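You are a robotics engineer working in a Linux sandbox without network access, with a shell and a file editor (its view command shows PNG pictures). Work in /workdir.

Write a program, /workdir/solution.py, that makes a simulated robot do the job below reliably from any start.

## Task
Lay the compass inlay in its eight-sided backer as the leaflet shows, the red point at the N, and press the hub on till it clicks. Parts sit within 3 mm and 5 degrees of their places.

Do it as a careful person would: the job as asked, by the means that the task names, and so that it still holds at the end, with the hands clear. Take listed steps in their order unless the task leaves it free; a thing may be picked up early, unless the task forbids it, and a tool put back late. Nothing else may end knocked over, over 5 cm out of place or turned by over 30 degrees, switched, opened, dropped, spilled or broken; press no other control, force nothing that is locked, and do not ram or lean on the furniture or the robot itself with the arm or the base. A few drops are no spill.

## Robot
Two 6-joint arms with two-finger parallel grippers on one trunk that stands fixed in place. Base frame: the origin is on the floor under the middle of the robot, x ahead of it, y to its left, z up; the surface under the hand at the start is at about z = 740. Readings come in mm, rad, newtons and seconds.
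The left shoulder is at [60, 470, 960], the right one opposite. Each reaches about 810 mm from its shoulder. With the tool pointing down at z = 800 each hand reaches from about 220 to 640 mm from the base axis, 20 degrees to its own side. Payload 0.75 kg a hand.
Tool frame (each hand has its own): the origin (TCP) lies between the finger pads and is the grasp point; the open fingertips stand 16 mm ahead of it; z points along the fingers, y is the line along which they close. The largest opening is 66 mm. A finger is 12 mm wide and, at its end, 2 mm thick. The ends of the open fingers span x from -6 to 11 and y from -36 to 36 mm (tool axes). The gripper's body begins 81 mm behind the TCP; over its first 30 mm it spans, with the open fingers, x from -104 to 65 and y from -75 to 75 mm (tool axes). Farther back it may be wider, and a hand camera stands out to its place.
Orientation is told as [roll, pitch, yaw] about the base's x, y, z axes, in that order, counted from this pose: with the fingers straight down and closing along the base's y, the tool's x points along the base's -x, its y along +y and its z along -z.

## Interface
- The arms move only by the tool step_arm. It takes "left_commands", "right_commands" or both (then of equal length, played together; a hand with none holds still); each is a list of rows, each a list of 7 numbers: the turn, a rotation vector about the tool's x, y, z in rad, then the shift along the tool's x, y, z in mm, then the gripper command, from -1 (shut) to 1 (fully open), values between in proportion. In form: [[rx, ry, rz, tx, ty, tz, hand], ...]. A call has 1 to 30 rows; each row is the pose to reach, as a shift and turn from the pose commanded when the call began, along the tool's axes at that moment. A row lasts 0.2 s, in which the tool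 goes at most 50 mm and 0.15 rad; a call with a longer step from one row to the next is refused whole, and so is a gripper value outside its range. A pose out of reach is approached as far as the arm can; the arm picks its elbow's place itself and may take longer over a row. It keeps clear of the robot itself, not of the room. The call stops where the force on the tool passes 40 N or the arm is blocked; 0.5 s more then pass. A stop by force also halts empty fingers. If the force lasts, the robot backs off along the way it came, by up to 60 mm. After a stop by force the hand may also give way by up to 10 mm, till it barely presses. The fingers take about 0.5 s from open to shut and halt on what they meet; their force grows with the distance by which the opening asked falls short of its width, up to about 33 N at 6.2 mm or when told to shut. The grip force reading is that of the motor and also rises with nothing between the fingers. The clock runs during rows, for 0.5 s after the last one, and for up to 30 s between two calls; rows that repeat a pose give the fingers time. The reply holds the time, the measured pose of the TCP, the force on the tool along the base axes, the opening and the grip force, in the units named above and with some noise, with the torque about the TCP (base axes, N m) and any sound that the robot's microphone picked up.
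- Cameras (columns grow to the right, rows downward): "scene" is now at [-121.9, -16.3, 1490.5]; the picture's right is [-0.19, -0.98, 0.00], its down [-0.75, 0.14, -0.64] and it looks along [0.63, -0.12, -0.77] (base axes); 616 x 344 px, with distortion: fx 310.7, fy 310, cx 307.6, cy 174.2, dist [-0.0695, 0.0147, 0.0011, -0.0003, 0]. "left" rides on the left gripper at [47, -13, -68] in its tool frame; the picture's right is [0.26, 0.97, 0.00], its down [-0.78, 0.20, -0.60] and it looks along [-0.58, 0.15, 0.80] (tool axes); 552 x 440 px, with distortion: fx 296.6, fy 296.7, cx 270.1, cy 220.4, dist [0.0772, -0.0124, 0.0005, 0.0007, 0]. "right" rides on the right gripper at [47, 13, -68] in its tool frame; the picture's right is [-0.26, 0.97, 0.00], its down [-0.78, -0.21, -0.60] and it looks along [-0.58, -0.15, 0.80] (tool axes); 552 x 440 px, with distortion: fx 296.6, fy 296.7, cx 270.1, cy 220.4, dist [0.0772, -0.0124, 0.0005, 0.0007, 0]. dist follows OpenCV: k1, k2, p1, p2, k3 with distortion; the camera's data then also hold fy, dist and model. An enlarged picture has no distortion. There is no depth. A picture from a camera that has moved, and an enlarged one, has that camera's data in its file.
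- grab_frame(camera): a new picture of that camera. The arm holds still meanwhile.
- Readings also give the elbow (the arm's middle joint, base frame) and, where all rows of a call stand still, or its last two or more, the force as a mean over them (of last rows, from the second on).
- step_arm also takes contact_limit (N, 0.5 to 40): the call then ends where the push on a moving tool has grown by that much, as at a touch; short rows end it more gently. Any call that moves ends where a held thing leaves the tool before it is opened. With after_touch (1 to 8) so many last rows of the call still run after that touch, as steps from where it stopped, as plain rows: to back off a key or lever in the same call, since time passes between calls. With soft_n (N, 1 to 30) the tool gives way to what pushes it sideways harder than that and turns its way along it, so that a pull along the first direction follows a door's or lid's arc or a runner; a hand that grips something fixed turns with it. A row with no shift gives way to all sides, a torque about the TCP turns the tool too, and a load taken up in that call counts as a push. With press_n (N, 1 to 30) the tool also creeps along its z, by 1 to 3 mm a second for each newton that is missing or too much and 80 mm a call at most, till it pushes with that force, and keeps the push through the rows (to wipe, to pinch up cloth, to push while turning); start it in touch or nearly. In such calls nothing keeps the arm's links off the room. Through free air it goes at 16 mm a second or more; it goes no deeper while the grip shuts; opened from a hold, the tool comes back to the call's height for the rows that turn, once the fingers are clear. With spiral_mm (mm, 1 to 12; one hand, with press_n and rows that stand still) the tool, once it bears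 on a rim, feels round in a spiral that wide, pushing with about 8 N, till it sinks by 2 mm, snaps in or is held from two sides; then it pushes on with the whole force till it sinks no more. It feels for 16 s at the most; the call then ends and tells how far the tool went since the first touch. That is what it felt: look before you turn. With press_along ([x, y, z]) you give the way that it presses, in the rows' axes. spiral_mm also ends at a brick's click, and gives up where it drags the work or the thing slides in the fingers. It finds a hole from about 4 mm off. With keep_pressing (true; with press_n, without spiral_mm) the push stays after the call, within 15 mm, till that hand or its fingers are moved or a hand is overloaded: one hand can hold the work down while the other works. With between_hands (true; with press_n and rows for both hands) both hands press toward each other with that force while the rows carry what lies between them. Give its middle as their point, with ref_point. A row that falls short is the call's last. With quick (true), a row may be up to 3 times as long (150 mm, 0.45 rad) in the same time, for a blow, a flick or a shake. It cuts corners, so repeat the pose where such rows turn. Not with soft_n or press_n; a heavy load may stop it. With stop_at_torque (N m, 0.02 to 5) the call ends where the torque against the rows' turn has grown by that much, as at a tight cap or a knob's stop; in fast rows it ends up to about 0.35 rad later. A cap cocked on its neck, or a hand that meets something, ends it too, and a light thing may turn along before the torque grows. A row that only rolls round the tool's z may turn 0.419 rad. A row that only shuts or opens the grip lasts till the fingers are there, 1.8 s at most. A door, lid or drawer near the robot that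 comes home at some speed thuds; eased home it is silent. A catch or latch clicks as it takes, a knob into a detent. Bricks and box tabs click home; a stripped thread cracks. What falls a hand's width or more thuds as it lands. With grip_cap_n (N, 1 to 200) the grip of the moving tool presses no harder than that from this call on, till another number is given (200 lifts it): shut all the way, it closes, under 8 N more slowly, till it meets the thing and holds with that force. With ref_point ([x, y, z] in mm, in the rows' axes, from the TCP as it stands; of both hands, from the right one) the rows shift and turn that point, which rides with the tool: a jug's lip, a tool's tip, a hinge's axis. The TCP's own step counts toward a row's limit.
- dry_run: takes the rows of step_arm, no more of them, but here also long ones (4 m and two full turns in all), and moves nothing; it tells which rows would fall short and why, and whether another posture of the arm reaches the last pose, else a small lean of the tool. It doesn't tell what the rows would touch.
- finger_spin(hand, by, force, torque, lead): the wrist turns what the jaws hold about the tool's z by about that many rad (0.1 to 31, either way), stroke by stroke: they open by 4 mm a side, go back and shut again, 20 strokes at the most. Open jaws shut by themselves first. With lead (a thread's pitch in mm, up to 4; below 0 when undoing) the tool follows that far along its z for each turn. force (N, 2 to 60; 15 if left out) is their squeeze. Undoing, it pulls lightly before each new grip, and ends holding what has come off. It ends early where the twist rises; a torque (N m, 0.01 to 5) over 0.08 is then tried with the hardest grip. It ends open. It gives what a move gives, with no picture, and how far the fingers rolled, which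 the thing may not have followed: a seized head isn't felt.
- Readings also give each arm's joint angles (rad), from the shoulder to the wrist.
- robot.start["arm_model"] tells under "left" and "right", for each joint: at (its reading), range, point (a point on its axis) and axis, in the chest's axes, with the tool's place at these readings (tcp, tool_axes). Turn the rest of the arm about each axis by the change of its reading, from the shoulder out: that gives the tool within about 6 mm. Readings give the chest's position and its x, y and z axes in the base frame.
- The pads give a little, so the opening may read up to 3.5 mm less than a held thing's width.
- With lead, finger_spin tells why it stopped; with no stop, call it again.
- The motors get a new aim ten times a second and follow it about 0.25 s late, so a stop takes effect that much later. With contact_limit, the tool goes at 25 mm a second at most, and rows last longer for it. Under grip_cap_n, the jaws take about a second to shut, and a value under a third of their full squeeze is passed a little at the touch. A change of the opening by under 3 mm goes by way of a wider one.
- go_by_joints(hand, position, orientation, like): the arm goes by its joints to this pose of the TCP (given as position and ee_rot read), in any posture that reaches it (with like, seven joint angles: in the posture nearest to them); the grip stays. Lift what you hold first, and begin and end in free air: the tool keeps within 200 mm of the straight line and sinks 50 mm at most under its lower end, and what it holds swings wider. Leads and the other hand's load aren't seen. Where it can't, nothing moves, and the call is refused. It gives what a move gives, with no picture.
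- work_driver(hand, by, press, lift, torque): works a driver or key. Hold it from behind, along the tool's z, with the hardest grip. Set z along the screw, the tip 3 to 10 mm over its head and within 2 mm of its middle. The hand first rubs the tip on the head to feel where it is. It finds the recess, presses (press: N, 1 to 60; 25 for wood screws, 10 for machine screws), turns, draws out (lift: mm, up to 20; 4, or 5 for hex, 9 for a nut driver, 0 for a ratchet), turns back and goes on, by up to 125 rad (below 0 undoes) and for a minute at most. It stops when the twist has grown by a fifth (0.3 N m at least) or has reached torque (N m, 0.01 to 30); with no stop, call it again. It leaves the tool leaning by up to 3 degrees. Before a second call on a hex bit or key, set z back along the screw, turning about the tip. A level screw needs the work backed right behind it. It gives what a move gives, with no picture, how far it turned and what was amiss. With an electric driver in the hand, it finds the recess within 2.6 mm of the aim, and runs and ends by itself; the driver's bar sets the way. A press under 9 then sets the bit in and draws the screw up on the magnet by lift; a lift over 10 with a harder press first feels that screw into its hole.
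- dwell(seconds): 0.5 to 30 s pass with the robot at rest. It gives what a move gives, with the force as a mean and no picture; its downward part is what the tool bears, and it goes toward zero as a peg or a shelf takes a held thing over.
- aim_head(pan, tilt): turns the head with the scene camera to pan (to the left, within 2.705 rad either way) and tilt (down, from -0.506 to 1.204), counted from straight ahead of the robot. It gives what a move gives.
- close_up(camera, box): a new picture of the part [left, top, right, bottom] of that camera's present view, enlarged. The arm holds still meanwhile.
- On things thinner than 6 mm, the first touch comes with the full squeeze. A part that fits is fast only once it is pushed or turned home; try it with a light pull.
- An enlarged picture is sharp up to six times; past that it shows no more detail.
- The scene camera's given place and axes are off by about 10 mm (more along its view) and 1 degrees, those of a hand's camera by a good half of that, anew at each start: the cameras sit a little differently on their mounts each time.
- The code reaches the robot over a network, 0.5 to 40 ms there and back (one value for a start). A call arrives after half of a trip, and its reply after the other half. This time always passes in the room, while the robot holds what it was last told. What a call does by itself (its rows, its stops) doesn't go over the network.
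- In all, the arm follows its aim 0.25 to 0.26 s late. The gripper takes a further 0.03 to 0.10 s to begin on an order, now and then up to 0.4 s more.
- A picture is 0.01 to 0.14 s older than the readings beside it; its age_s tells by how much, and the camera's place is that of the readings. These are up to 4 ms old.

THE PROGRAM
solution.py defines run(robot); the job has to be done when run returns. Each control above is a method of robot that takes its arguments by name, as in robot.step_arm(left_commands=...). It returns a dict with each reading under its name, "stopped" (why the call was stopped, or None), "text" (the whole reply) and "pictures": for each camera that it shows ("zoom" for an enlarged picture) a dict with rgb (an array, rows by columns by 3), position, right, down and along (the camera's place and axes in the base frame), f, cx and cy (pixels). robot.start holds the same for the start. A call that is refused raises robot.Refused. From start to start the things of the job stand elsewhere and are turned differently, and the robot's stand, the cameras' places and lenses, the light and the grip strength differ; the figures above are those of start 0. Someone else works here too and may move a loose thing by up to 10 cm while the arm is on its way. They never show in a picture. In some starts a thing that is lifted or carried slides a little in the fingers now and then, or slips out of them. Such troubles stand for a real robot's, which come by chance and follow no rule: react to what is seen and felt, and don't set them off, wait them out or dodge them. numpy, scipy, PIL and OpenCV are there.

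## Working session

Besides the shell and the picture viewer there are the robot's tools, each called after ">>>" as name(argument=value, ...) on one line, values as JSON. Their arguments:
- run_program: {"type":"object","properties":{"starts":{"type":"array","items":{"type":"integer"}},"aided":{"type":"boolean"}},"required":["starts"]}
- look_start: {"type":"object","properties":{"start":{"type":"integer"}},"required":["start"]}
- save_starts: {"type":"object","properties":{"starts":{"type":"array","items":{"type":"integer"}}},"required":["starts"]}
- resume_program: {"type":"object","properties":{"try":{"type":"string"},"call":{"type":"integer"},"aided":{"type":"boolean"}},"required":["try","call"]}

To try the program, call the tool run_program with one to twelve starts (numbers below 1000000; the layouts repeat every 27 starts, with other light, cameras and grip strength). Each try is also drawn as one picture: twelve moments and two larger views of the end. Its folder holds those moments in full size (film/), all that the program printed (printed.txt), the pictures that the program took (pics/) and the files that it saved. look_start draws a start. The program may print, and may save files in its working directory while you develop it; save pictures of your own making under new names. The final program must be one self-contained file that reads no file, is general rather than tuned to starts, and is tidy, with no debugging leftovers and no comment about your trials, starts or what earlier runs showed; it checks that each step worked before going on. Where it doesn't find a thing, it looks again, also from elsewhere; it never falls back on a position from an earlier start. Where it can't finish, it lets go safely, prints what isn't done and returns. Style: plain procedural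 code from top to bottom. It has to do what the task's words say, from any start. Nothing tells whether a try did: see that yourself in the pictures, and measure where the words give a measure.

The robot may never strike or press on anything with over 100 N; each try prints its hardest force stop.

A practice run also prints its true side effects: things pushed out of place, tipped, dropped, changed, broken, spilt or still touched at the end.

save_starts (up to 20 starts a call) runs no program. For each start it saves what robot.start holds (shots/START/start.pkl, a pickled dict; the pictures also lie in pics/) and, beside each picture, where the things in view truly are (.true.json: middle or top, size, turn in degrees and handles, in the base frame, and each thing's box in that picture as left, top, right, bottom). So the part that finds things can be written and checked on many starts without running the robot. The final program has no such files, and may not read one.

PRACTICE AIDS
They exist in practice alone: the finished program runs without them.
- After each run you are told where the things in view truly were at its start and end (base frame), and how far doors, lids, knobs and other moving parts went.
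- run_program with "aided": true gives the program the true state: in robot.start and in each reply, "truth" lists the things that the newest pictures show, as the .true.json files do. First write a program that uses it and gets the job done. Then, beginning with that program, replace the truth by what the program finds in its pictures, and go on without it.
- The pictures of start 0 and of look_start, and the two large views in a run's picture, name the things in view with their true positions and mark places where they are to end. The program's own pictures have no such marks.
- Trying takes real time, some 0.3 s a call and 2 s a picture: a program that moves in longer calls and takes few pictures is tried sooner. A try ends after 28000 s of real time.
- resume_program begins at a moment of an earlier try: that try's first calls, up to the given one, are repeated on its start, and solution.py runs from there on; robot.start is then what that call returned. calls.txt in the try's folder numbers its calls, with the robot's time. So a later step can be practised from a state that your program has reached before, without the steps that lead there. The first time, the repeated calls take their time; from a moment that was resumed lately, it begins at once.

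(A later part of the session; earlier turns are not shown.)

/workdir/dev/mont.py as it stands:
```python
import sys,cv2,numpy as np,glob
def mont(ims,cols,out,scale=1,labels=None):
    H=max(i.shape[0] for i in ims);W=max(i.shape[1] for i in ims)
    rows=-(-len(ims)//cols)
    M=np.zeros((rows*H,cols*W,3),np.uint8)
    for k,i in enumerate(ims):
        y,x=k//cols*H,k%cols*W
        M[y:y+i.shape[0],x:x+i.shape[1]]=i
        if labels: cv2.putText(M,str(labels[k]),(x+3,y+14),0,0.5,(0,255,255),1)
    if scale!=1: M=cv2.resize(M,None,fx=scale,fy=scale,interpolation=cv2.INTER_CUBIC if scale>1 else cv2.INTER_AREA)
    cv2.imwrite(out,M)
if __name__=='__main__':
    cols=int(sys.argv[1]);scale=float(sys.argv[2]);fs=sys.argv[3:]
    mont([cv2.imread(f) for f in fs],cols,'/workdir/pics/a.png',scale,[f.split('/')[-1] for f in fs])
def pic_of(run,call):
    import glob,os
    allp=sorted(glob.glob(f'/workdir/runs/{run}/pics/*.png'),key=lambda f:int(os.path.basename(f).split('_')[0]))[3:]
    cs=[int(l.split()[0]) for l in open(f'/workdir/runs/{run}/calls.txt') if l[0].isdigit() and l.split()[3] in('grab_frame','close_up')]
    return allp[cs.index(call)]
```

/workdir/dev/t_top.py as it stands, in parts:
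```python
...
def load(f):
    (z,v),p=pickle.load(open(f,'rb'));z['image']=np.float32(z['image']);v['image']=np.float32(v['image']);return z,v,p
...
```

>>> run_program(starts=[93,94,95,96,97,98,99,100,108,109])

```text
start 93: the program ran to its end; ended at 913 s after 430 calls; force stops 0; side effects: none; picture: runs/048_start93/film.png
truly, at the start (base frame, mm): north point middle [609.0, 265.0, 751.0], turned -88.0 degrees; long point middle [731.0, 345.0, 751.0], turned -74.0 degrees; long point middle [637.0, 391.0, 751.0], turned 163.0 degrees; long point middle [744.0, 528.0, 751.0], turned -136.0 degrees; short point middle [453.0, 292.0, 751.0], turned 74.0 degrees; short point middle [547.0, 330.0, 751.0], turned -93.0 degrees; short point middle [414.0, 363.0, 751.0], turned -121.0 degrees; short point middle [629.0, 491.0, 751.0], turned 175.0 degrees; brown border piece middle [518.0, -178.0, 751.0], turned 2.0 degrees; orange border piece middle [390.0, -307.0, 751.0], turned 59.0 degrees; brown border piece middle [564.0, -297.0, 751.0], turned -1.0 degrees; orange border piece middle [755.0, -399.0, 751.0], turned 173.0 degrees; brown border piece middle [538.0, -230.0, 751.0], turned 1.0 degrees; orange border piece middle [693.0, -195.0, 751.0], turned -140.0 degrees; brown border piece middle [719.0, -332.0, 751.0], turned -174.0 degrees; orange border piece middle [351.0, -72.0, 751.0], turned 98.0 degrees
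truly, at the end (base frame, mm): north point middle [492.0, 234.0, 763.0], turned -91.0 degrees; long point middle [357.0, 236.0, 763.0], turned 89.0 degrees; long point middle [426.0, 303.0, 763.0], turned -1.0 degrees; long point middle [423.0, 168.0, 763.0], turned 179.0 degrees; short point middle [384.0, 196.0, 763.0], turned 134.0 degrees; short point middle [386.0, 276.0, 763.0], turned 44.0 degrees; short point middle [465.0, 275.0, 763.0], turned -46.0 degrees; short point middle [464.0, 196.0, 763.0], turned -136.0 degrees; brown border piece middle [518.0, -183.0, 751.0], turned -3.0 degrees; orange border piece middle [390.0, -307.0, 751.0], turned 59.0 degrees; brown border piece middle [564.0, -297.0, 751.0], turned -1.0 degrees; orange border piece middle [755.0, -399.0, 751.0], turned 173.0 degrees; brown border piece middle [538.0, -230.0, 751.0], turned 1.0 degrees; orange border piece middle [693.0, -195.0, 751.0], turned -140.0 degrees; brown border piece middle [719.0, -332.0, 751.0], turned -174.0 degrees; orange border piece middle [351.0, -72.0, 751.0], turned 98.0 degrees
Trouble: stopped in row 7 (right hand): the held thing left the tool
Trouble: the brown piece isn't where it was
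Trouble: the brown piece isn't where it was
Trouble: the brown piece isn't where it was
Trouble: the brown piece isn't where it was
Trouble: the brown piece isn't where it was
Trouble: the brown piece isn't where it was
Trouble: the brown piece isn't where it was
Trouble: the brown piece isn't where it was
Trouble: the brown piece isn't where it was
Not done: brown, brown, brown, brown, orange, orange, orange, orange, hub

start 94: the program ran to its end; ended at 1732 s after 649 calls; force stops 0; side effects: none; picture: runs/048_start94/film.png
truly, at the start (base frame, mm): north point middle [622.0, 96.0, 751.0], turned -90.0 degrees; long point middle [687.0, 189.0, 751.0], turned -76.0 degrees; long point middle [630.0, 291.0, 751.0], turned 91.0 degrees; long point middle [665.0, 404.0, 751.0], turned 97.0 degrees; short point middle [482.0, 108.0, 751.0], turned -78.0 degrees; short point middle [571.0, 204.0, 751.0], turned -69.0 degrees; short point middle [456.0, 189.0, 751.0], turned 30.0 degrees; short point middle [407.0, 332.0, 751.0], turned 104.0 degrees; brown border piece middle [460.0, -316.0, 751.0], turned 6.0 degrees; orange border piece middle [619.0, -369.0, 751.0], turned -2.0 degrees; brown border piece middle [320.0, -417.0, 751.0], turned -21.0 degrees; orange border piece middle [681.0, -556.0, 751.0], turned 57.0 degrees; brown border piece middle [466.0, -378.0, 751.0], turned -6.0 degrees; orange border piece middle [603.0, -299.0, 751.0], turned 10.0 degrees; brown border piece middle [511.0, -484.0, 751.0], turned 11.0 degrees; orange border piece middle [295.0, -291.0, 751.0], turned -68.0 degrees
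truly, at the end (base frame, mm): north point middle [647.0, -83.0, 763.0], turned -92.0 degrees; long point middle [579.0, -147.0, 763.0], turned 178.0 degrees; long point middle [583.0, -13.0, 763.0], turned -2.0 degrees; long point middle [513.0, -79.0, 763.0], turned 88.0 degrees; short point middle [543.0, -40.0, 763.0], turned 43.0 degrees; short point middle [540.0, -119.0, 763.0], turned 133.0 degrees; short point middle [618.0, -121.0, 763.0], turned -137.0 degrees; short point middle [621.0, -43.0, 763.0], turned -47.0 degrees; brown border piece middle [715.0, -84.0, 763.0], turned -92.0 degrees; orange border piece middle [483.0, -172.0, 763.0], turned 133.0 degrees; brown border piece middle [584.0, 53.0, 763.0], turned -2.0 degrees; orange border piece middle [674.0, -177.0, 763.0], turned -137.0 degrees; brown border piece middle [447.0, -76.0, 763.0], turned 88.0 degrees; orange border piece middle [489.0, 17.0, 763.0], turned 43.0 degrees; brown border piece middle [575.0, -215.0, 763.0], turned 178.0 degrees; orange border piece middle [677.0, 12.0, 763.0], turned -47.0 degrees
Trouble: stopped in row 1 (left hand): the held thing left the tool
Trouble: stopped in row 1 (right hand): the held thing left the tool
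The inlay is laid and the hub has clicked on; the backer stands 27 mm from where it stood.

start 95: the program ran to its end; ended at 1648 s after 659 calls; force stops 0; side effects: none; picture: runs/048_start95/film.png
truly, at the start (base frame, mm): north point middle [577.0, 207.0, 751.0], turned -90.0 degrees; long point middle [721.0, 246.0, 751.0], turned -83.0 degrees; long point middle [709.0, 362.0, 751.0], turned -106.0 degrees; long point middle [626.0, 498.0, 751.0], turned -124.0 degrees; short point middle [410.0, 230.0, 751.0], turned 156.0 degrees; short point middle [545.0, 256.0, 751.0], turned -84.0 degrees; short point middle [585.0, 350.0, 751.0], turned 41.0 degrees; short point middle [406.0, 421.0, 751.0], turned 56.0 degrees; brown border piece middle [321.0, 17.0, 751.0], turned 79.0 degrees; orange border piece middle [662.0, -280.0, 751.0], turned 176.0 degrees; brown border piece middle [361.0, -346.0, 751.0], turned 3.0 degrees; orange border piece middle [751.0, -421.0, 751.0], turned 5.0 degrees; brown border piece middle [398.0, -235.0, 751.0], turned 22.0 degrees; orange border piece middle [649.0, -218.0, 751.0], turned 7.0 degrees; brown border piece middle [584.0, -343.0, 751.0], turned -7.0 degrees; orange border piece middle [554.0, -417.0, 751.0], turned -13.0 degrees
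truly, at the end (base frame, mm): north point middle [629.0, 10.0, 763.0], turned -88.0 degrees; long point middle [565.0, -58.0, 763.0], turned -178.0 degrees; long point middle [495.0, 6.0, 763.0], turned 92.0 degrees; long point middle [560.0, 75.0, 763.0], turned 2.0 degrees; short point middle [524.0, -33.0, 763.0], turned 137.0 degrees; short point middle [522.0, 46.0, 763.0], turned 47.0 degrees; short point middle [603.0, -29.0, 763.0], turned -133.0 degrees; short point middle [600.0, 49.0, 763.0], turned -43.0 degrees; brown border piece middle [696.0, 14.0, 763.0], turned -88.0 degrees; orange border piece middle [465.0, 100.0, 763.0], turned 47.0 degrees; brown border piece middle [429.0, 4.0, 763.0], turned 92.0 degrees; orange border piece middle [661.0, -83.0, 763.0], turned -133.0 degrees; brown border piece middle [557.0, 142.0, 763.0], turned 2.0 degrees; orange border piece middle [653.0, 107.0, 763.0], turned -43.0 degrees; brown border piece middle [566.0, -126.0, 763.0], turned -178.0 degrees; orange border piece middle [471.0, -89.0, 763.0], turned 137.0 degrees
Trouble: the north piece isn't where it was
The inlay is laid and the hub has clicked on; the backer stands 8 mm from where it stood.

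start 96: the program ran to its end; ended at 1617 s after 644 calls; force stops 0; side effects: none; picture: runs/048_start96/film.png
truly, at the start (base frame, mm): north point middle [633.0, 211.0, 751.0], turned -114.0 degrees; long point middle [650.0, 286.0, 751.0], turned -97.0 degrees; long point middle [662.0, 347.0, 751.0], turned -85.0 degrees; long point middle [609.0, 509.0, 751.0], turned -97.0 degrees; short point middle [426.0, 222.0, 751.0], turned 103.0 degrees; short point middle [422.0, 278.0, 751.0], turned -85.0 degrees; short point middle [437.0, 351.0, 751.0], turned -69.0 degrees; short point middle [482.0, 442.0, 751.0], turned 65.0 degrees; brown border piece middle [301.0, -23.0, 751.0], turned -109.0 degrees; orange border piece middle [562.0, -277.0, 751.0], turned 10.0 degrees; brown border piece middle [399.0, -424.0, 751.0], turned 133.0 degrees; orange border piece middle [625.0, -415.0, 751.0], turned -13.0 degrees; brown border piece middle [441.0, -288.0, 751.0], turned -66.0 degrees; orange border piece middle [572.0, -201.0, 751.0], turned 7.0 degrees; brown border piece middle [648.0, -339.0, 751.0], turned 3.0 degrees; orange border piece middle [299.0, -169.0, 751.0], turned -105.0 degrees
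truly, at the end (base frame, mm): north point middle [634.0, 15.0, 763.0], turned -89.0 degrees; long point middle [569.0, -52.0, 763.0], turned -179.0 degrees; long point middle [500.0, 13.0, 763.0], turned 91.0 degrees; long point middle [566.0, 81.0, 763.0], turned 1.0 degrees; short point middle [606.0, 54.0, 763.0], turned -44.0 degrees; short point middle [527.0, 53.0, 763.0], turned 46.0 degrees; short point middle [528.0, -26.0, 763.0], turned 136.0 degrees; short point middle [607.0, -24.0, 763.0], turned -134.0 degrees; brown border piece middle [701.0, 17.0, 763.0], turned -89.0 degrees; orange border piece middle [473.0, -81.0, 763.0], turned 136.0 degrees; brown border piece middle [434.0, 13.0, 763.0], turned 91.0 degrees; orange border piece middle [664.0, -78.0, 763.0], turned -134.0 degrees; brown border piece middle [565.0, 148.0, 763.0], turned 1.0 degrees; orange border piece middle [471.0, 108.0, 763.0], turned 46.0 degrees; brown border piece middle [568.0, -120.0, 763.0], turned -179.0 degrees; orange border piece middle [660.0, 110.0, 763.0], turned -44.0 degrees
Trouble: the brown piece isn't where it was
The inlay is laid and the hub has clicked on; the backer stands 15 mm from where it stood.

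start 97: the program ran to its end; ended at 1541 s after 626 calls; force stops 0; side effects: none; picture: runs/048_start97/film.png
truly, at the start (base frame, mm): north point middle [670.0, 210.0, 751.0], turned 67.0 degrees; long point middle [639.0, 275.0, 751.0], turned -90.0 degrees; long point middle [598.0, 360.0, 751.0], turned -50.0 degrees; long point middle [738.0, 422.0, 751.0], turned -4.0 degrees; short point middle [540.0, 227.0, 751.0], turned -94.0 degrees; short point middle [433.0, 225.0, 751.0], turned -99.0 degrees; short point middle [376.0, 307.0, 751.0], turned -96.0 degrees; short point middle [441.0, 427.0, 751.0], turned 101.0 degrees; brown border piece middle [460.0, -218.0, 751.0], turned 6.0 degrees; orange border piece middle [665.0, -301.0, 751.0], turned 167.0 degrees; brown border piece middle [531.0, -322.0, 751.0], turned 99.0 degrees; orange border piece middle [625.0, -409.0, 751.0], turned 100.0 degrees; brown border piece middle [320.0, 39.0, 751.0], turned -121.0 degrees; orange border piece middle [610.0, -215.0, 751.0], turned 0.0 degrees; brown border piece middle [424.0, -472.0, 751.0], turned 12.0 degrees; orange border piece middle [358.0, -366.0, 751.0], turned -122.0 degrees
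truly, at the end (base frame, mm): north point middle [626.0, 5.0, 763.0], turned -90.0 degrees; long point middle [492.0, 4.0, 763.0], turned 90.0 degrees; long point middle [559.0, 72.0, 763.0], turned 0.0 degrees; long point middle [560.0, -62.0, 763.0], turned -180.0 degrees; short point middle [520.0, -35.0, 763.0], turned 135.0 degrees; short point middle [599.0, -34.0, 763.0], turned -135.0 degrees; short point middle [599.0, 44.0, 763.0], turned -45.0 degrees; short point middle [520.0, 43.0, 763.0], turned 45.0 degrees; brown border piece middle [558.0, 138.0, 763.0], turned 0.0 degrees; orange border piece middle [465.0, -90.0, 763.0], turned 135.0 degrees; brown border piece middle [426.0, 4.0, 763.0], turned 90.0 degrees; orange border piece middle [656.0, -89.0, 763.0], turned -135.0 degrees; brown border piece middle [693.0, 6.0, 763.0], turned -90.0 degrees; orange border piece middle [653.0, 100.0, 763.0], turned -45.0 degrees; brown border piece middle [559.0, -129.0, 763.0], turned -180.0 degrees; orange border piece middle [464.0, 99.0, 763.0], turned 45.0 degrees
Trouble: the short piece isn't where it was
The inlay is laid and the hub has clicked on; the backer stands 5 mm from where it stood.

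start 98: the program ran to its end; ended at 1547 s after 610 calls; force stops 0; side effects: none; picture: runs/048_start98/film.png
truly, at the start (base frame, mm): north point middle [653.0, 196.0, 751.0], turned -92.0 degrees; long point middle [707.0, 277.0, 751.0], turned -98.0 degrees; long point middle [686.0, 335.0, 751.0], turned -94.0 degrees; long point middle [505.0, 473.0, 751.0], turned -124.0 degrees; short point middle [485.0, 227.0, 751.0], turned 115.0 degrees; short point middle [573.0, 251.0, 751.0], turned 90.0 degrees; short point middle [415.0, 245.0, 751.0], turned 2.0 degrees; short point middle [410.0, 375.0, 751.0], turned 70.0 degrees; brown border piece middle [314.0, -13.0, 751.0], turned -92.0 degrees; orange border piece middle [553.0, -202.0, 751.0], turned -179.0 degrees; brown border piece middle [527.0, -344.0, 751.0], turned -6.0 degrees; orange border piece middle [577.0, -422.0, 751.0], turned 168.0 degrees; brown border piece middle [345.0, -163.0, 751.0], turned 100.0 degrees; orange border piece middle [485.0, -273.0, 751.0], turned 169.0 degrees; brown border piece middle [705.0, -334.0, 751.0], turned 105.0 degrees; orange border piece middle [398.0, -456.0, 751.0], turned -110.0 degrees
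truly, at the end (base frame, mm): north point middle [627.0, 5.0, 763.0], turned -89.0 degrees; long point middle [562.0, -62.0, 763.0], turned -179.0 degrees; long point middle [493.0, 2.0, 763.0], turned 91.0 degrees; long point middle [559.0, 71.0, 763.0], turned 1.0 degrees; short point middle [522.0, -36.0, 763.0], turned 136.0 degrees; short point middle [600.0, -34.0, 763.0], turned -134.0 degrees; short point middle [599.0, 44.0, 763.0], turned -44.0 degrees; short point middle [520.0, 42.0, 763.0], turned 46.0 degrees; brown border piece middle [694.0, 8.0, 763.0], turned -89.0 degrees; orange border piece middle [652.0, 101.0, 763.0], turned -44.0 degrees; brown border piece middle [426.0, 2.0, 763.0], turned 91.0 degrees; orange border piece middle [658.0, -88.0, 763.0], turned -134.0 degrees; brown border piece middle [557.0, 138.0, 763.0], turned 1.0 degrees; orange border piece middle [464.0, 97.0, 763.0], turned 46.0 degrees; brown border piece middle [562.0, -130.0, 763.0], turned -179.0 degrees; orange border piece middle [467.0, -92.0, 763.0], turned 136.0 degrees
The inlay is laid and the hub has clicked on; the backer stands 4 mm from where it stood.

start 99: the program ran to its end; ended at 1588 s after 589 calls; force stops 0; side effects: none; picture: runs/048_start99/film.png
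truly, at the start (base frame, mm): north point middle [671.0, 213.0, 751.0], turned -111.0 degrees; long point middle [616.0, 277.0, 751.0], turned -90.0 degrees; long point middle [641.0, 364.0, 751.0], turned 123.0 degrees; long point middle [599.0, 487.0, 751.0], turned -162.0 degrees; short point middle [481.0, 209.0, 751.0], turned -73.0 degrees; short point middle [351.0, 223.0, 751.0], turned -133.0 degrees; short point middle [358.0, 315.0, 751.0], turned 87.0 degrees; short point middle [485.0, 426.0, 751.0], turned -128.0 degrees; brown border piece middle [491.0, -205.0, 751.0], turned -6.0 degrees; orange border piece middle [710.0, -296.0, 751.0], turned 179.0 degrees; brown border piece middle [346.0, -121.0, 751.0], turned 101.0 degrees; orange border piece middle [788.0, -423.0, 751.0], turned -167.0 degrees; brown border piece middle [473.0, -319.0, 751.0], turned 8.0 degrees; orange border piece middle [659.0, -205.0, 751.0], turned -7.0 degrees; brown border piece middle [640.0, -382.0, 751.0], turned -3.0 degrees; orange border piece middle [502.0, -416.0, 751.0], turned 137.0 degrees
truly, at the end (base frame, mm): north point middle [633.0, 13.0, 763.0], turned -89.0 degrees; long point middle [566.0, 80.0, 763.0], turned 1.0 degrees; long point middle [499.0, 12.0, 763.0], turned 91.0 degrees; long point middle [568.0, -54.0, 763.0], turned -179.0 degrees; short point middle [606.0, -26.0, 763.0], turned -134.0 degrees; short point middle [527.0, 51.0, 763.0], turned 46.0 degrees; short point middle [606.0, 52.0, 763.0], turned -44.0 degrees; short point middle [528.0, -27.0, 763.0], turned 136.0 degrees; brown border piece middle [565.0, 147.0, 763.0], turned 1.0 degrees; orange border piece middle [473.0, -82.0, 763.0], turned 136.0 degrees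; brown border piece middle [701.0, 15.0, 763.0], turned -89.0 degrees; orange border piece middle [664.0, -80.0, 763.0], turned -134.0 degrees; brown border piece middle [433.0, 12.0, 763.0], turned 90.0 degrees; orange border piece middle [659.0, 109.0, 763.0], turned -44.0 degrees; brown border piece middle [567.0, -121.0, 763.0], turned -179.0 degrees; orange border piece middle [471.0, 106.0, 763.0], turned 46.0 degrees
Trouble: stopped in row 7 (right hand): the held thing left the tool
The inlay is laid and the hub has clicked on; the backer stands 13 mm from where it stood.

start 100: the program ran to its end; ended at 1613 s after 625 calls; force stops 0; side effects: none; picture: runs/048_start100/film.png
truly, at the start (base frame, mm): north point middle [640.0, 213.0, 751.0], turned -100.0 degrees; long point middle [652.0, 285.0, 751.0], turned -82.0 degrees; long point middle [588.0, 361.0, 751.0], turned -99.0 degrees; long point middle [648.0, 462.0, 751.0], turned -13.0 degrees; short point middle [519.0, 207.0, 751.0], turned -73.0 degrees; short point middle [449.0, 311.0, 751.0], turned -57.0 degrees; short point middle [338.0, 347.0, 751.0], turned -25.0 degrees; short point middle [485.0, 430.0, 751.0], turned -180.0 degrees; brown border piece middle [331.0, -240.0, 751.0], turned -103.0 degrees; orange border piece middle [652.0, -264.0, 751.0], turned 2.0 degrees; brown border piece middle [483.0, -341.0, 751.0], turned 6.0 degrees; orange border piece middle [661.0, -461.0, 751.0], turned -5.0 degrees; brown border piece middle [450.0, -244.0, 751.0], turned -128.0 degrees; orange border piece middle [623.0, -201.0, 751.0], turned 0.0 degrees; brown border piece middle [725.0, -376.0, 751.0], turned 157.0 degrees; orange border piece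 middle [439.0, -430.0, 751.0], turned -5.0 degrees
truly, at the end (base frame, mm): north point middle [623.0, 5.0, 763.0], turned -89.0 degrees; long point middle [558.0, -62.0, 763.0], turned -179.0 degrees; long point middle [556.0, 72.0, 763.0], turned 1.0 degrees; long point middle [490.0, 4.0, 763.0], turned 91.0 degrees; short point middle [596.0, -34.0, 763.0], turned -134.0 degrees; short point middle [517.0, 43.0, 763.0], turned 46.0 degrees; short point middle [596.0, 44.0, 763.0], turned -44.0 degrees; short point middle [518.0, -36.0, 763.0], turned 136.0 degrees; brown border piece middle [691.0, 7.0, 763.0], turned -89.0 degrees; orange border piece middle [461.0, 98.0, 763.0], turned 46.0 degrees; brown border piece middle [423.0, 3.0, 763.0], turned 91.0 degrees; orange border piece middle [654.0, -88.0, 763.0], turned -134.0 degrees; brown border piece middle [555.0, 138.0, 763.0], turned 1.0 degrees; orange border piece middle [650.0, 101.0, 763.0], turned -44.0 degrees; brown border piece middle [557.0, -130.0, 763.0], turned -179.0 degrees; orange border piece middle [463.0, -90.0, 763.0], turned 136.0 degrees
Trouble: stopped in row 7 (left hand): the held thing left the tool
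Trouble: the hub piece doesn't show over its place
The inlay is laid and the hub has clicked on; the backer stands 7 mm from where it stood.

start 108: the program ran to its end; ended at 1513 s after 575 calls; force stops 0; side effects: none; picture: runs/048_start108/film.png
truly, at the start (base frame, mm): north point middle [675.0, 211.0, 751.0], turned -83.0 degrees; long point middle [564.0, 268.0, 751.0], turned -93.0 degrees; long point middle [745.0, 279.0, 751.0], turned -95.0 degrees; long point middle [560.0, 447.0, 751.0], turned -107.0 degrees; short point middle [456.0, 222.0, 751.0], turned -113.0 degrees; short point middle [507.0, 319.0, 751.0], turned 92.0 degrees; short point middle [350.0, 299.0, 751.0], turned -4.0 degrees; short point middle [456.0, 415.0, 751.0], turned -94.0 degrees; brown border piece middle [455.0, -208.0, 751.0], turned 167.0 degrees; orange border piece middle [715.0, -280.0, 751.0], turned -2.0 degrees; brown border piece middle [492.0, -368.0, 751.0], turned -1.0 degrees; orange border piece middle [639.0, -431.0, 751.0], turned 31.0 degrees; brown border piece middle [405.0, -283.0, 751.0], turned 11.0 degrees; orange border piece middle [654.0, -202.0, 751.0], turned -8.0 degrees; brown border piece middle [657.0, -342.0, 751.0], turned 3.0 degrees; orange border piece middle [336.0, -387.0, 751.0], turned -161.0 degrees
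truly, at the end (base frame, mm): north point middle [626.0, 6.0, 763.0], turned -89.0 degrees; long point middle [493.0, 5.0, 763.0], turned 91.0 degrees; long point middle [561.0, -61.0, 763.0], turned -179.0 degrees; long point middle [559.0, 73.0, 763.0], turned 1.0 degrees; short point middle [520.0, 44.0, 763.0], turned 46.0 degrees; short point middle [599.0, -33.0, 763.0], turned -134.0 degrees; short point middle [599.0, 45.0, 763.0], turned -44.0 degrees; short point middle [521.0, -35.0, 763.0], turned 136.0 degrees; brown border piece middle [694.0, 8.0, 763.0], turned -89.0 degrees; orange border piece middle [466.0, -89.0, 763.0], turned 136.0 degrees; brown border piece middle [426.0, 4.0, 763.0], turned 90.0 degrees; orange border piece middle [657.0, -88.0, 763.0], turned -134.0 degrees; brown border piece middle [558.0, 139.0, 763.0], turned 1.0 degrees; orange border piece middle [653.0, 101.0, 763.0], turned -44.0 degrees; brown border piece middle [560.0, -129.0, 763.0], turned -179.0 degrees; orange border piece middle [464.0, 99.0, 763.0], turned 46.0 degrees
The inlay is laid and the hub has clicked on; the backer stands 6 mm from where it stood.

start 109: the program ran to its end; ended at 1516 s after 564 calls; force stops 0; side effects: none; picture: runs/048_start109/film.png
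truly, at the start (base frame, mm): north point middle [568.0, 206.0, 751.0], turned -93.0 degrees; long point middle [644.0, 281.0, 751.0], turned -95.0 degrees; long point middle [624.0, 345.0, 751.0], turned -87.0 degrees; long point middle [653.0, 457.0, 751.0], turned -161.0 degrees; short point middle [428.0, 230.0, 751.0], turned -94.0 degrees; short point middle [505.0, 346.0, 751.0], turned -121.0 degrees; short point middle [329.0, 239.0, 751.0], turned 163.0 degrees; short point middle [519.0, 438.0, 751.0], turned -112.0 degrees; brown border piece middle [469.0, -223.0, 751.0], turned 7.0 degrees; orange border piece middle [621.0, -240.0, 751.0], turned -2.0 degrees; brown border piece middle [320.0, -125.0, 751.0], turned -52.0 degrees; orange border piece middle [375.0, -411.0, 751.0], turned 174.0 degrees; brown border piece middle [472.0, -279.0, 751.0], turned 1.0 degrees; orange border piece middle [319.0, -262.0, 751.0], turned 176.0 degrees; brown border piece middle [659.0, -375.0, 751.0], turned -71.0 degrees; orange border piece middle [568.0, -445.0, 751.0], turned 77.0 degrees
truly, at the end (base frame, mm): north point middle [630.0, 12.0, 763.0], turned -88.0 degrees; long point middle [566.0, -56.0, 763.0], turned -179.0 degrees; long point middle [562.0, 78.0, 763.0], turned 2.0 degrees; long point middle [497.0, 9.0, 763.0], turned 91.0 degrees; short point middle [524.0, 49.0, 763.0], turned 47.0 degrees; short point middle [604.0, -27.0, 763.0], turned -134.0 degrees; short point middle [603.0, 51.0, 763.0], turned -44.0 degrees; short point middle [526.0, -30.0, 763.0], turned 136.0 degrees; brown border piece middle [560.0, 145.0, 763.0], turned 2.0 degrees; orange border piece middle [467.0, 103.0, 763.0], turned 46.0 degrees; brown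 border piece middle [698.0, 15.0, 763.0], turned -89.0 degrees; orange border piece middle [471.0, -85.0, 763.0], turned 136.0 degrees; brown border piece middle [430.0, 8.0, 763.0], turned 91.0 degrees; orange border piece middle [655.0, 108.0, 763.0], turned -43.0 degrees; brown border piece middle [566.0, -123.0, 763.0], turned -179.0 degrees; orange border piece middle [662.0, -80.0, 763.0], turned -134.0 degrees
The inlay is laid and the hub has clicked on; the backer stands 11 mm from where it stood.
```

```bash
cd /workdir; grep -n "" runs/048_start93/log.txt | sed -n '/checkpoint 8/,$p' | cut -c1-190 | head -60; ls runs/048_start93/dbg | tail -22
```

```text
169:[273] == checkpoint 8 628s
170:[285] survey 18 backer [426 240   0  -1] missing [] strays [] 640s
171:[285] pick r brown [ 516 -175    0   92] lean [-0. -0.] at [0.  0.  9.6] open 54.0
172:[285]   route 8.0 20.0 [280.2 112.7  67.1 470.  465.1 286.  229.4   0. ]
173:[288]   look r found 5  off [0.1 0.2 0. ] [-0.2 -0.2  0.5]
174:[289]   miss [-0.1  0.1 -0.8]
175:[291] REPLY step_arm stopped in row 7 (right hand): the held thing left the tool; the commanded pose is now the measured one []
176:[291] !! TROUBLE RuntimeError('stopped in row 7 (right hand): the held thing left the tool; the commanded pose is now the measured one')
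177:[304] survey 18 backer [426 240   0  -1] missing [] strays [] 683s
178:[304]   route 8.0 20.0 [259.8 103.2  83.2 457.  503.1 280.4 221.5   0. ]
179:[307]   look r found 5 stale off [-0.   0.1  0.1] [ 0.1 -0.1  0.3]
180:[307] !! TROUBLE RuntimeError("the brown piece isn't where it was")
181:[319] survey 18 backer [426 240   0  -1] missing [] strays [] 701s
182:[319]   route 8.0 20.0 [258.3 101.8  83.4 454.5 503.  279.7 219.7   0. ]
183:[322]   look r found 5 stale off [-0.   0.   0.1] [ 0.1 -0.   0.2]
184:[322] !! TROUBLE RuntimeError("the brown piece isn't where it was")
185:[334] survey 18 backer [426 240   0  -1] missing [] strays [] 721s
186:[334]   route 8.0 20.0 [260.5 103.6  83.8 456.3 504.1 281.7 221.5   0. ]
187:[337]   look r found 5 stale off [-0.1  0.1  0. ] [ 0.  -0.   0.1]
188:[337] !! TROUBLE RuntimeError("the brown piece isn't where it was")
189:[349] survey 18 backer [426 240   0  -1] missing [] strays [] 740s
190:[349]   route 8.0 20.0 [260.7 104.   83.9 454.7 503.5 281.9 221.8   0. ]
191:[352]   look r found 5 stale off [-0.1  0.1  0.1] [0.  0.  0.1]
192:[352] !! TROUBLE RuntimeError("the brown piece isn't where it was")
193:[364] survey 18 backer [426 240   0  -1] missing [] strays [] 762s
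194:[364]   route 8.0 20.0 [260.8 105.3  83.6 476.8 501.5 281.9 222.7   0. ]
195:[367]   look r found 5 stale off [-0.  0.  0.] [-0.1 -0.1 -0. ]
196:[367] !! TROUBLE RuntimeError("the brown piece isn't where it was")
197:[379] survey 18 backer [426 240   0  -1] missing [] strays [] 781s
198:[379]   route 8.0 20.0 [261.2 105.4  83.4 478.8 502.5 282.3 222.2   0. ]
199:[382]   look r found 5 stale off [-0.  0.  0.] [-0.  -0.   0.2]
200:[382] !! TROUBLE RuntimeError("the brown piece isn't where it was")
201:[394] survey 18 backer [426 240   0  -1] missing [] strays [] 802s
202:[394]   route 8.0 20.0 [260.2 104.5  83.5 475.4 501.1 281.4 222.3   0. ]
203:[397]   look r found 5 stale off [-0.  0.  0.] [-0.1 -0.  -0. ]
204:[397] !! TROUBLE RuntimeError("the brown piece isn't where it was")
205:[409] survey 18 backer [426 240   0  -1] missing [] strays [] 823s
206:[409]   route 8.0 20.0 [260.1 103.8  83.7 476.7 503.  281.3 222.    0. ]
207:[412]   look r found 5 stale off [-0.   0.1  0. ] [ 0.  -0.   0.1]
208:[412] !! TROUBLE RuntimeError("the brown piece isn't where it was")
209:[424] survey 18 backer [426 240   0  -1] missing [] strays [] 848s
210:[424]   route 8.0 20.0 [259.5 103.7  83.4 454.7 502.  280.5 221.3   0. ]
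211:[427]   look r found 5 stale off [-0.  0.  0.] [-0.  -0.  -0.1]
212:[427] !! TROUBLE RuntimeError("the brown piece isn't where it was")
213:[430] END 865s
0266.jpg
0273.jpg
0285_s.jpg
0288.jpg
0304_s.jpg
0307.jpg
0319_s.jpg
0322.jpg
0334_s.jpg
0337.jpg
0349_s.jpg
0352.jpg
0364_s.jpg
0367.jpg
0379_s.jpg
0382.jpg
0394_s.jpg
0397.jpg
0409_s.jpg
0412.jpg
0424_s.jpg
0427.jpg
```

```bash
cd /workdir && python3 dev/mont.py 2 1 runs/048_start93/dbg/0285_s.jpg runs/048_start93/dbg/0304_s.jpg runs/048_start93/dbg/0288.jpg runs/048_start93/dbg/0307.jpg
```

```text
(no output)
```

View /workdir/pics/a.png

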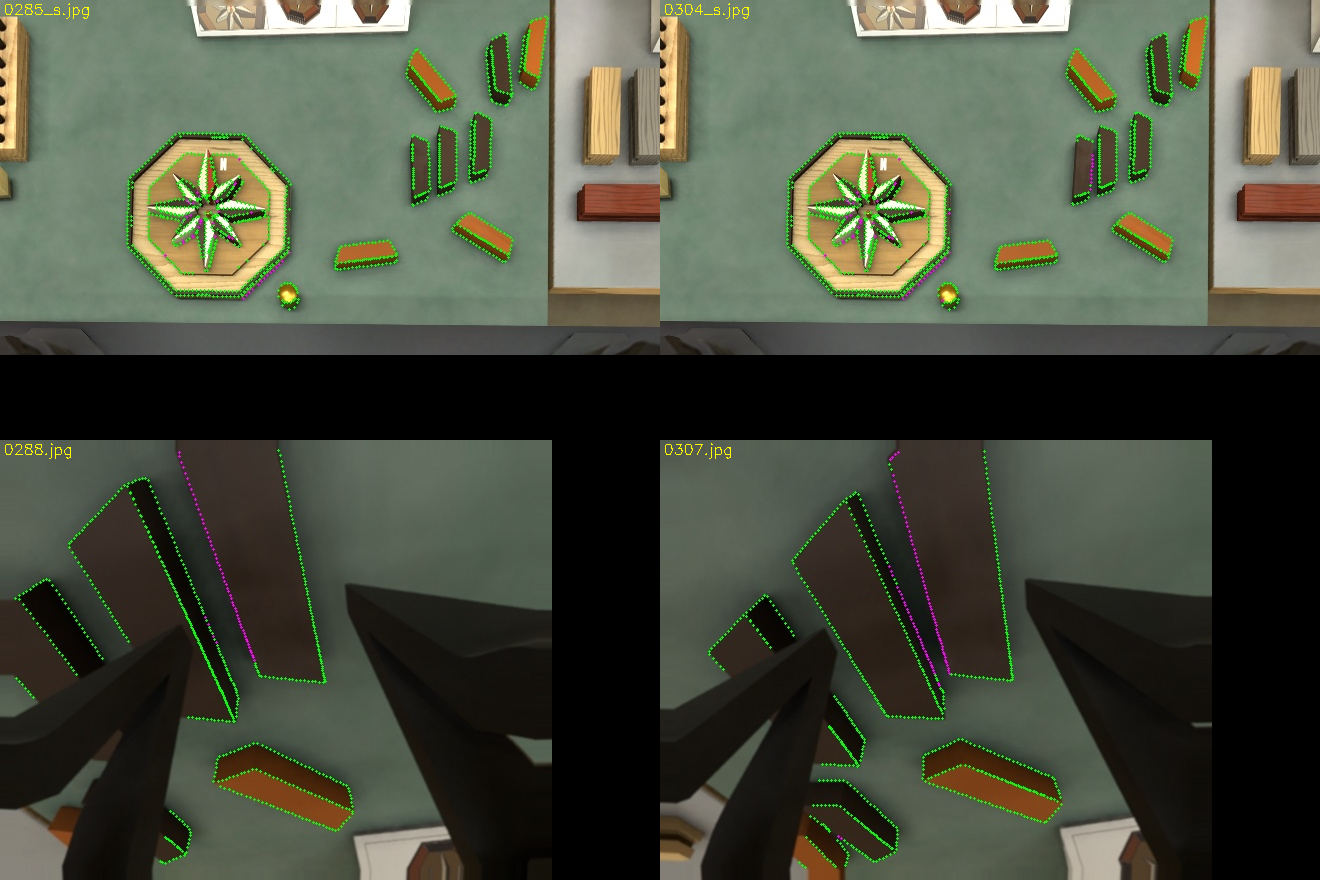

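```bash
cd /workdir && for s in 95 96 97 100; do echo == $s; grep -B4 -A4 "TROUBLE" runs/048_start$s/log.txt | grep -v route | cut -c1-170; done
```

```text
== 95
[44]   put [292. -42.] 45.0 0.0 0.0
[46]   miss [-0.2  0.3  1.6]
[48] pick l north [579 199   0  -1] lean [-0.  0.] at [-8.   0.   9.6] open 51.0
[50]   look l found 4 stale off [0.2 0.2 0.1] [ 0.1 -0.1  0.4]
[50] !! TROUBLE RuntimeError("the north piece isn't where it was")
[63] survey 18 backer [563  -8   0  -1] missing [] strays [] 169s
[63] pick l short [548 248   0   6] lean [-0. -0.] at [-3.   0.   9.6] open 45.0
[66]   look l found 5  off [-0.   0.1 -0. ] [-0.1  0.2  0. ]
== 96
[348] == checkpoint 10 836s
[348] pick r brown [ 406 -435    0 -138] lean [-0.  0.] at [0.  0.  9.6] open 54.0
[353]   look r found 1 stale off [-0.7 -0.  -0.4] [ 1.5 -2.3  1.2]
[353] !! TROUBLE RuntimeError("the brown piece isn't where it was")
[367] survey 18 backer [402 204   0  -3] missing [] strays [] 865s
[370]   look r found 3  off [-0.  0.  0.] [ 0.2  0.2 -0.5]
[371]   top brown 0 [ 441 -383    0  133] [-40.   -0.4 124.7] -0.01 -0.0
== 97
[55]   put [532.8 393.1] 22.5 0.0 0.0
[57]   miss [0.1 0.7 0.9]
[59] pick l short [385 318   0  -6] lean [0. 0.] at [-3.   0.   9.6] open 45.0
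[61]   look l found 7 stale off [-0.1  0.1  0.1] [-0.2  0.1  0.2]
[61] !! TROUBLE RuntimeError("the short piece isn't where it was")
[74] survey 18 backer [573  13   0   0] missing [] strays [] 196s
[74] pick l short [341 284   0  -4] lean [ 0. -0.] at [8.  0.  9.6] open 27.0
[77]   look l found 4 stale off [0.  0.2 0. ] [-0.   0.1  0.3]
[78]   miss [ 1.9 -0.3  1.8]
== 100
[523]   look l found 1  off [ 0.1 -0.1  0. ] [ 0.1 -0.1  0.2]
[524]   miss [1.4 0.1 1.3]
[526] REPLY step_arm stopped in row 7 (left hand): the held thing left the tool; the commanded pose is now the measured one []
[526] !! TROUBLE RuntimeError('stopped in row 7 (left hand): the held thing left the tool; the commanded pose is now the measured one')
[539] survey 18 backer [389 188   0   1] missing [] strays [] 1210s
[539] pick l hub [404 486   0   0] lean [ 0. -0.] at [ 0.   0.  21.5] open 59.0
[542]   look l found 2  off [ 0.2 -0.1  0.1] [0.2 0.2 0.8]
[543]   miss [1.5 0.1 1.2]
[545]   w 36.2 of 37.4
[547]   held [0.4 0.1 0.4 0.1 0.  0.1 0.  0.4 0.4 0.3 0.3 0.3]
[547]   look l found 1  off [ 0.3  0.  -0. ] [-0.2 -0.4  0.5] held False w 36.2 chg [-0.  0.  0. -0. -0.  0.]
[547] !! TROUBLE RuntimeError("the hub piece doesn't show over its place")
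[551]   held [0.4 0.1 0.4 0.1 0.  0.1 0.  0.4 0.3 0.3 0.2 0.2]
[551]   look l found 1 stale off [-0.  -0.1  0. ] [-0.  -0.2 -0.1] held False w 36.2 chg [-0.  0.  0. -0. -0.  0.]
[551]   put [516. 364.] 0.0 0.0 0.0
[553]   miss [0.1 0.1 1.2]
```

```bash
cd /workdir && grep -A22 "^\[553\]" runs/048_start100/log.txt | cut -c1-170; python3 dev/mont.py 3 0.8 runs/048_start100/dbg/0542.jpg runs/048_start100/dbg/0547.jpg runs/048_start100/dbg/0551.jpg runs/048_start97/dbg/0077.jpg runs/048_start96/dbg/0353.jpg runs/048_start95/dbg/0050.jpg
```

```text
[553]   miss [0.1 0.1 1.2]
[567] survey 18 backer [389 188   0   1] missing [] strays [] 1256s
[567] pick l hub [516 364   0   0] lean [0. 0.] at [ 0.   0.  21.5] open 59.0
[567]   route 2.0 20.0 [106.5   0. ]
[570]   look l found 2  off [ 0.  -0.1  0. ] [0.  0.  0.3]
[571]   miss [0.6 0.6 0.9]
[573]   w 36.4 of 37.4
[575]   held [ 0.7  0.7  0.7  0.1  0.   0.1  0.   0.7  0.7  0.7 -0.1  0.6]
[575]   look l found 1  off [-0.1  0.2 -0.1] [ 0.  0. -0.] held True w 36.4 chg [-0.   0.1  0.  -0.2  0.1 -0.2]
[576]   over [ 0.2 -0.2  0.3 -0.2  0.7 12.8] F [1.1, -1.1, 1.6]
[577]   in [ 0.3  0.   0.2 -0.5  0.2  1. ] F [-0.8, 1.2, 0.3]
[578] REPLY step_arm None ['heard: snap']
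[578]   in [-0.1 -0.2  0.2  0.3  0.  -1. ] F [-2.2, 2.8, 13.7]
[582]   look l found 1  off [0.1 0.1 0. ] [ 0.  -0.1 -0. ]
[582]   check -0.1 -0.42 [-0.1  0. ] [  0.8 124. ]
[582] == checkpoint 17 1290s
[593] survey 18 backer [389 189   0   1] missing [] strays [] 1299s
[596]   look l found 1  off [-0.1  0.1 -0.1] [-0.1  0.  -0.1]
[598]   F [-11.0, 11.4, 10.4] [-0.6, -0.6, 0.0]
[599]   F [-13.8, 13.1, 8.3] [-0.3, -0.3, 0.2]
[600]   F [-13.3, 12.9, 5.8] [0.3, -0.2, 0.2]
[601]   F [-11.6, 11.9, 4.0] [0.4, 0.0, -0.1]
[602]   F [-12.1, 13.7, 6.2] [-0.1, 0.1, 0.5]
```

View /workdir/pics/a.png

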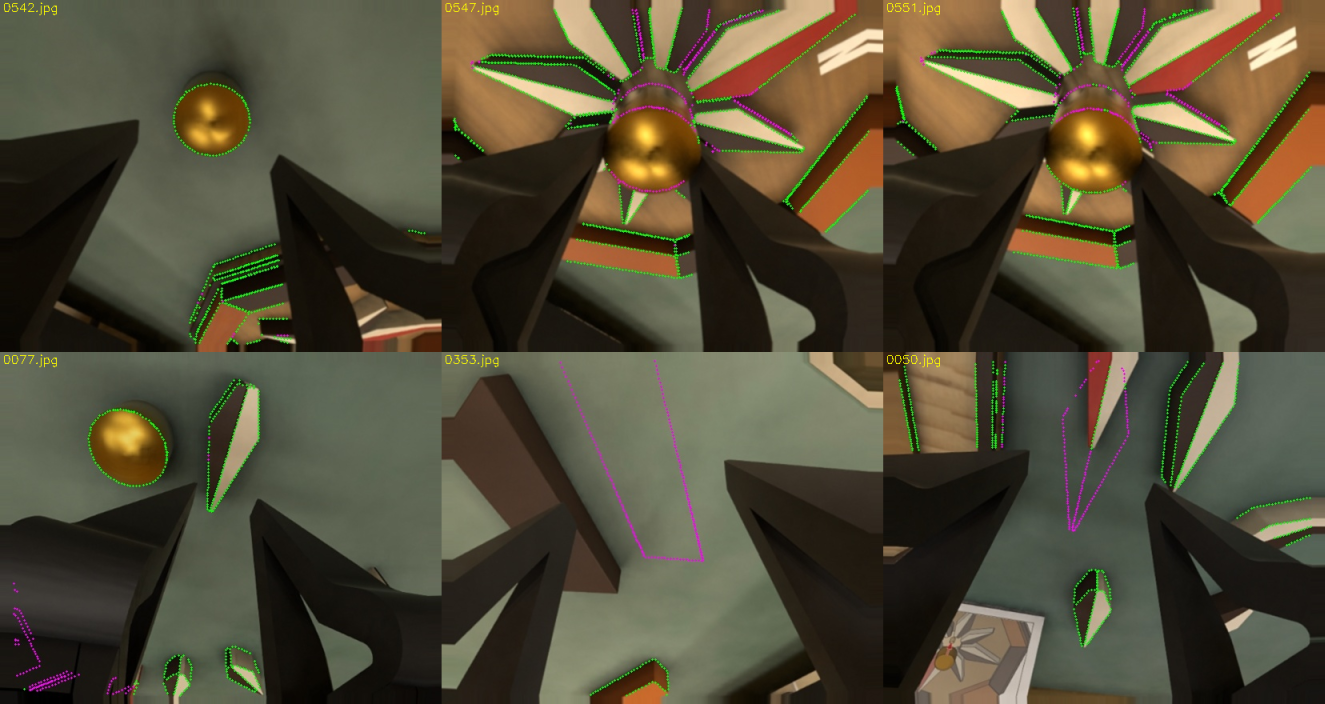

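```bash
cd /workdir && python3 - <<'E'
import glob,re,collections
out=[]
for f in sorted(glob.glob('runs/04[0-9]*/log.txt')):
    L=open(f).read().split('\n')
    if any('DROP' in l for l in L): continue
    kind=None
    for i,l in enumerate(L):
        m=re.match(r'\[\d+\] pick (\w) (\w+)',l)
        if m: kind=m.group(2)
        m=re.match(r'\[(\d+)\]   held \[(.*)\]',l)
        if m and kind=='hub': out.append((max(map(float,m.group(2).split())),f.split('/')[1],int(m.group(1)),'over' in L[i+2]))
print(collections.Counter((o[0],o[3]) for o in out))
print(sorted(out)[:14])
import pickle;pickle.dump(out,open('/tmp/hubheld.pkl','wb'))
E
python3 - <<'E'
import sys;sys.path.insert(0,'/workdir/dev')
import pickle,cv2
from mont import *
out=sorted(pickle.load(open('/tmp/hubheld.pkl','rb')))
ims=[]
for o in out[:6]:
    ims.append(cv2.imread(pic_of(o[1],o[2]))[60:280,170:370])
for o in out[:6]:
    ims.append(cv2.imread(f'/workdir/runs/{o[1]}/dbg/%04d.jpg'%o[2])[60:280,170:370])
mont(ims,6,'/workdir/pics/a.png',1.3)
E
```

```text
Counter({(0.9, False): 33, (0.8, True): 26, (1.0, False): 10, (0.7, True): 8, (0.9, True): 6, (0.8, False): 1, (0.4, True): 1, (0.4, False): 1})
[(0.4, '048_start100', 547, True), (0.4, '048_start100', 551, False), (0.7, '041_start61', 543, True), (0.7, '041_start62', 531, True), (0.7, '043_start70', 529, True), (0.7, '043_start86', 579, True), (0.7, '047_start83', 566, True), (0.7, '047_start92', 535, True), (0.7, '048_start100', 575, True), (0.7, '048_start99', 538, True), (0.8, '040_start37', 565, True), (0.8, '040_start42', 679, True), (0.8, '040_start43', 568, True), (0.8, '040_start46', 618, True)]
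```

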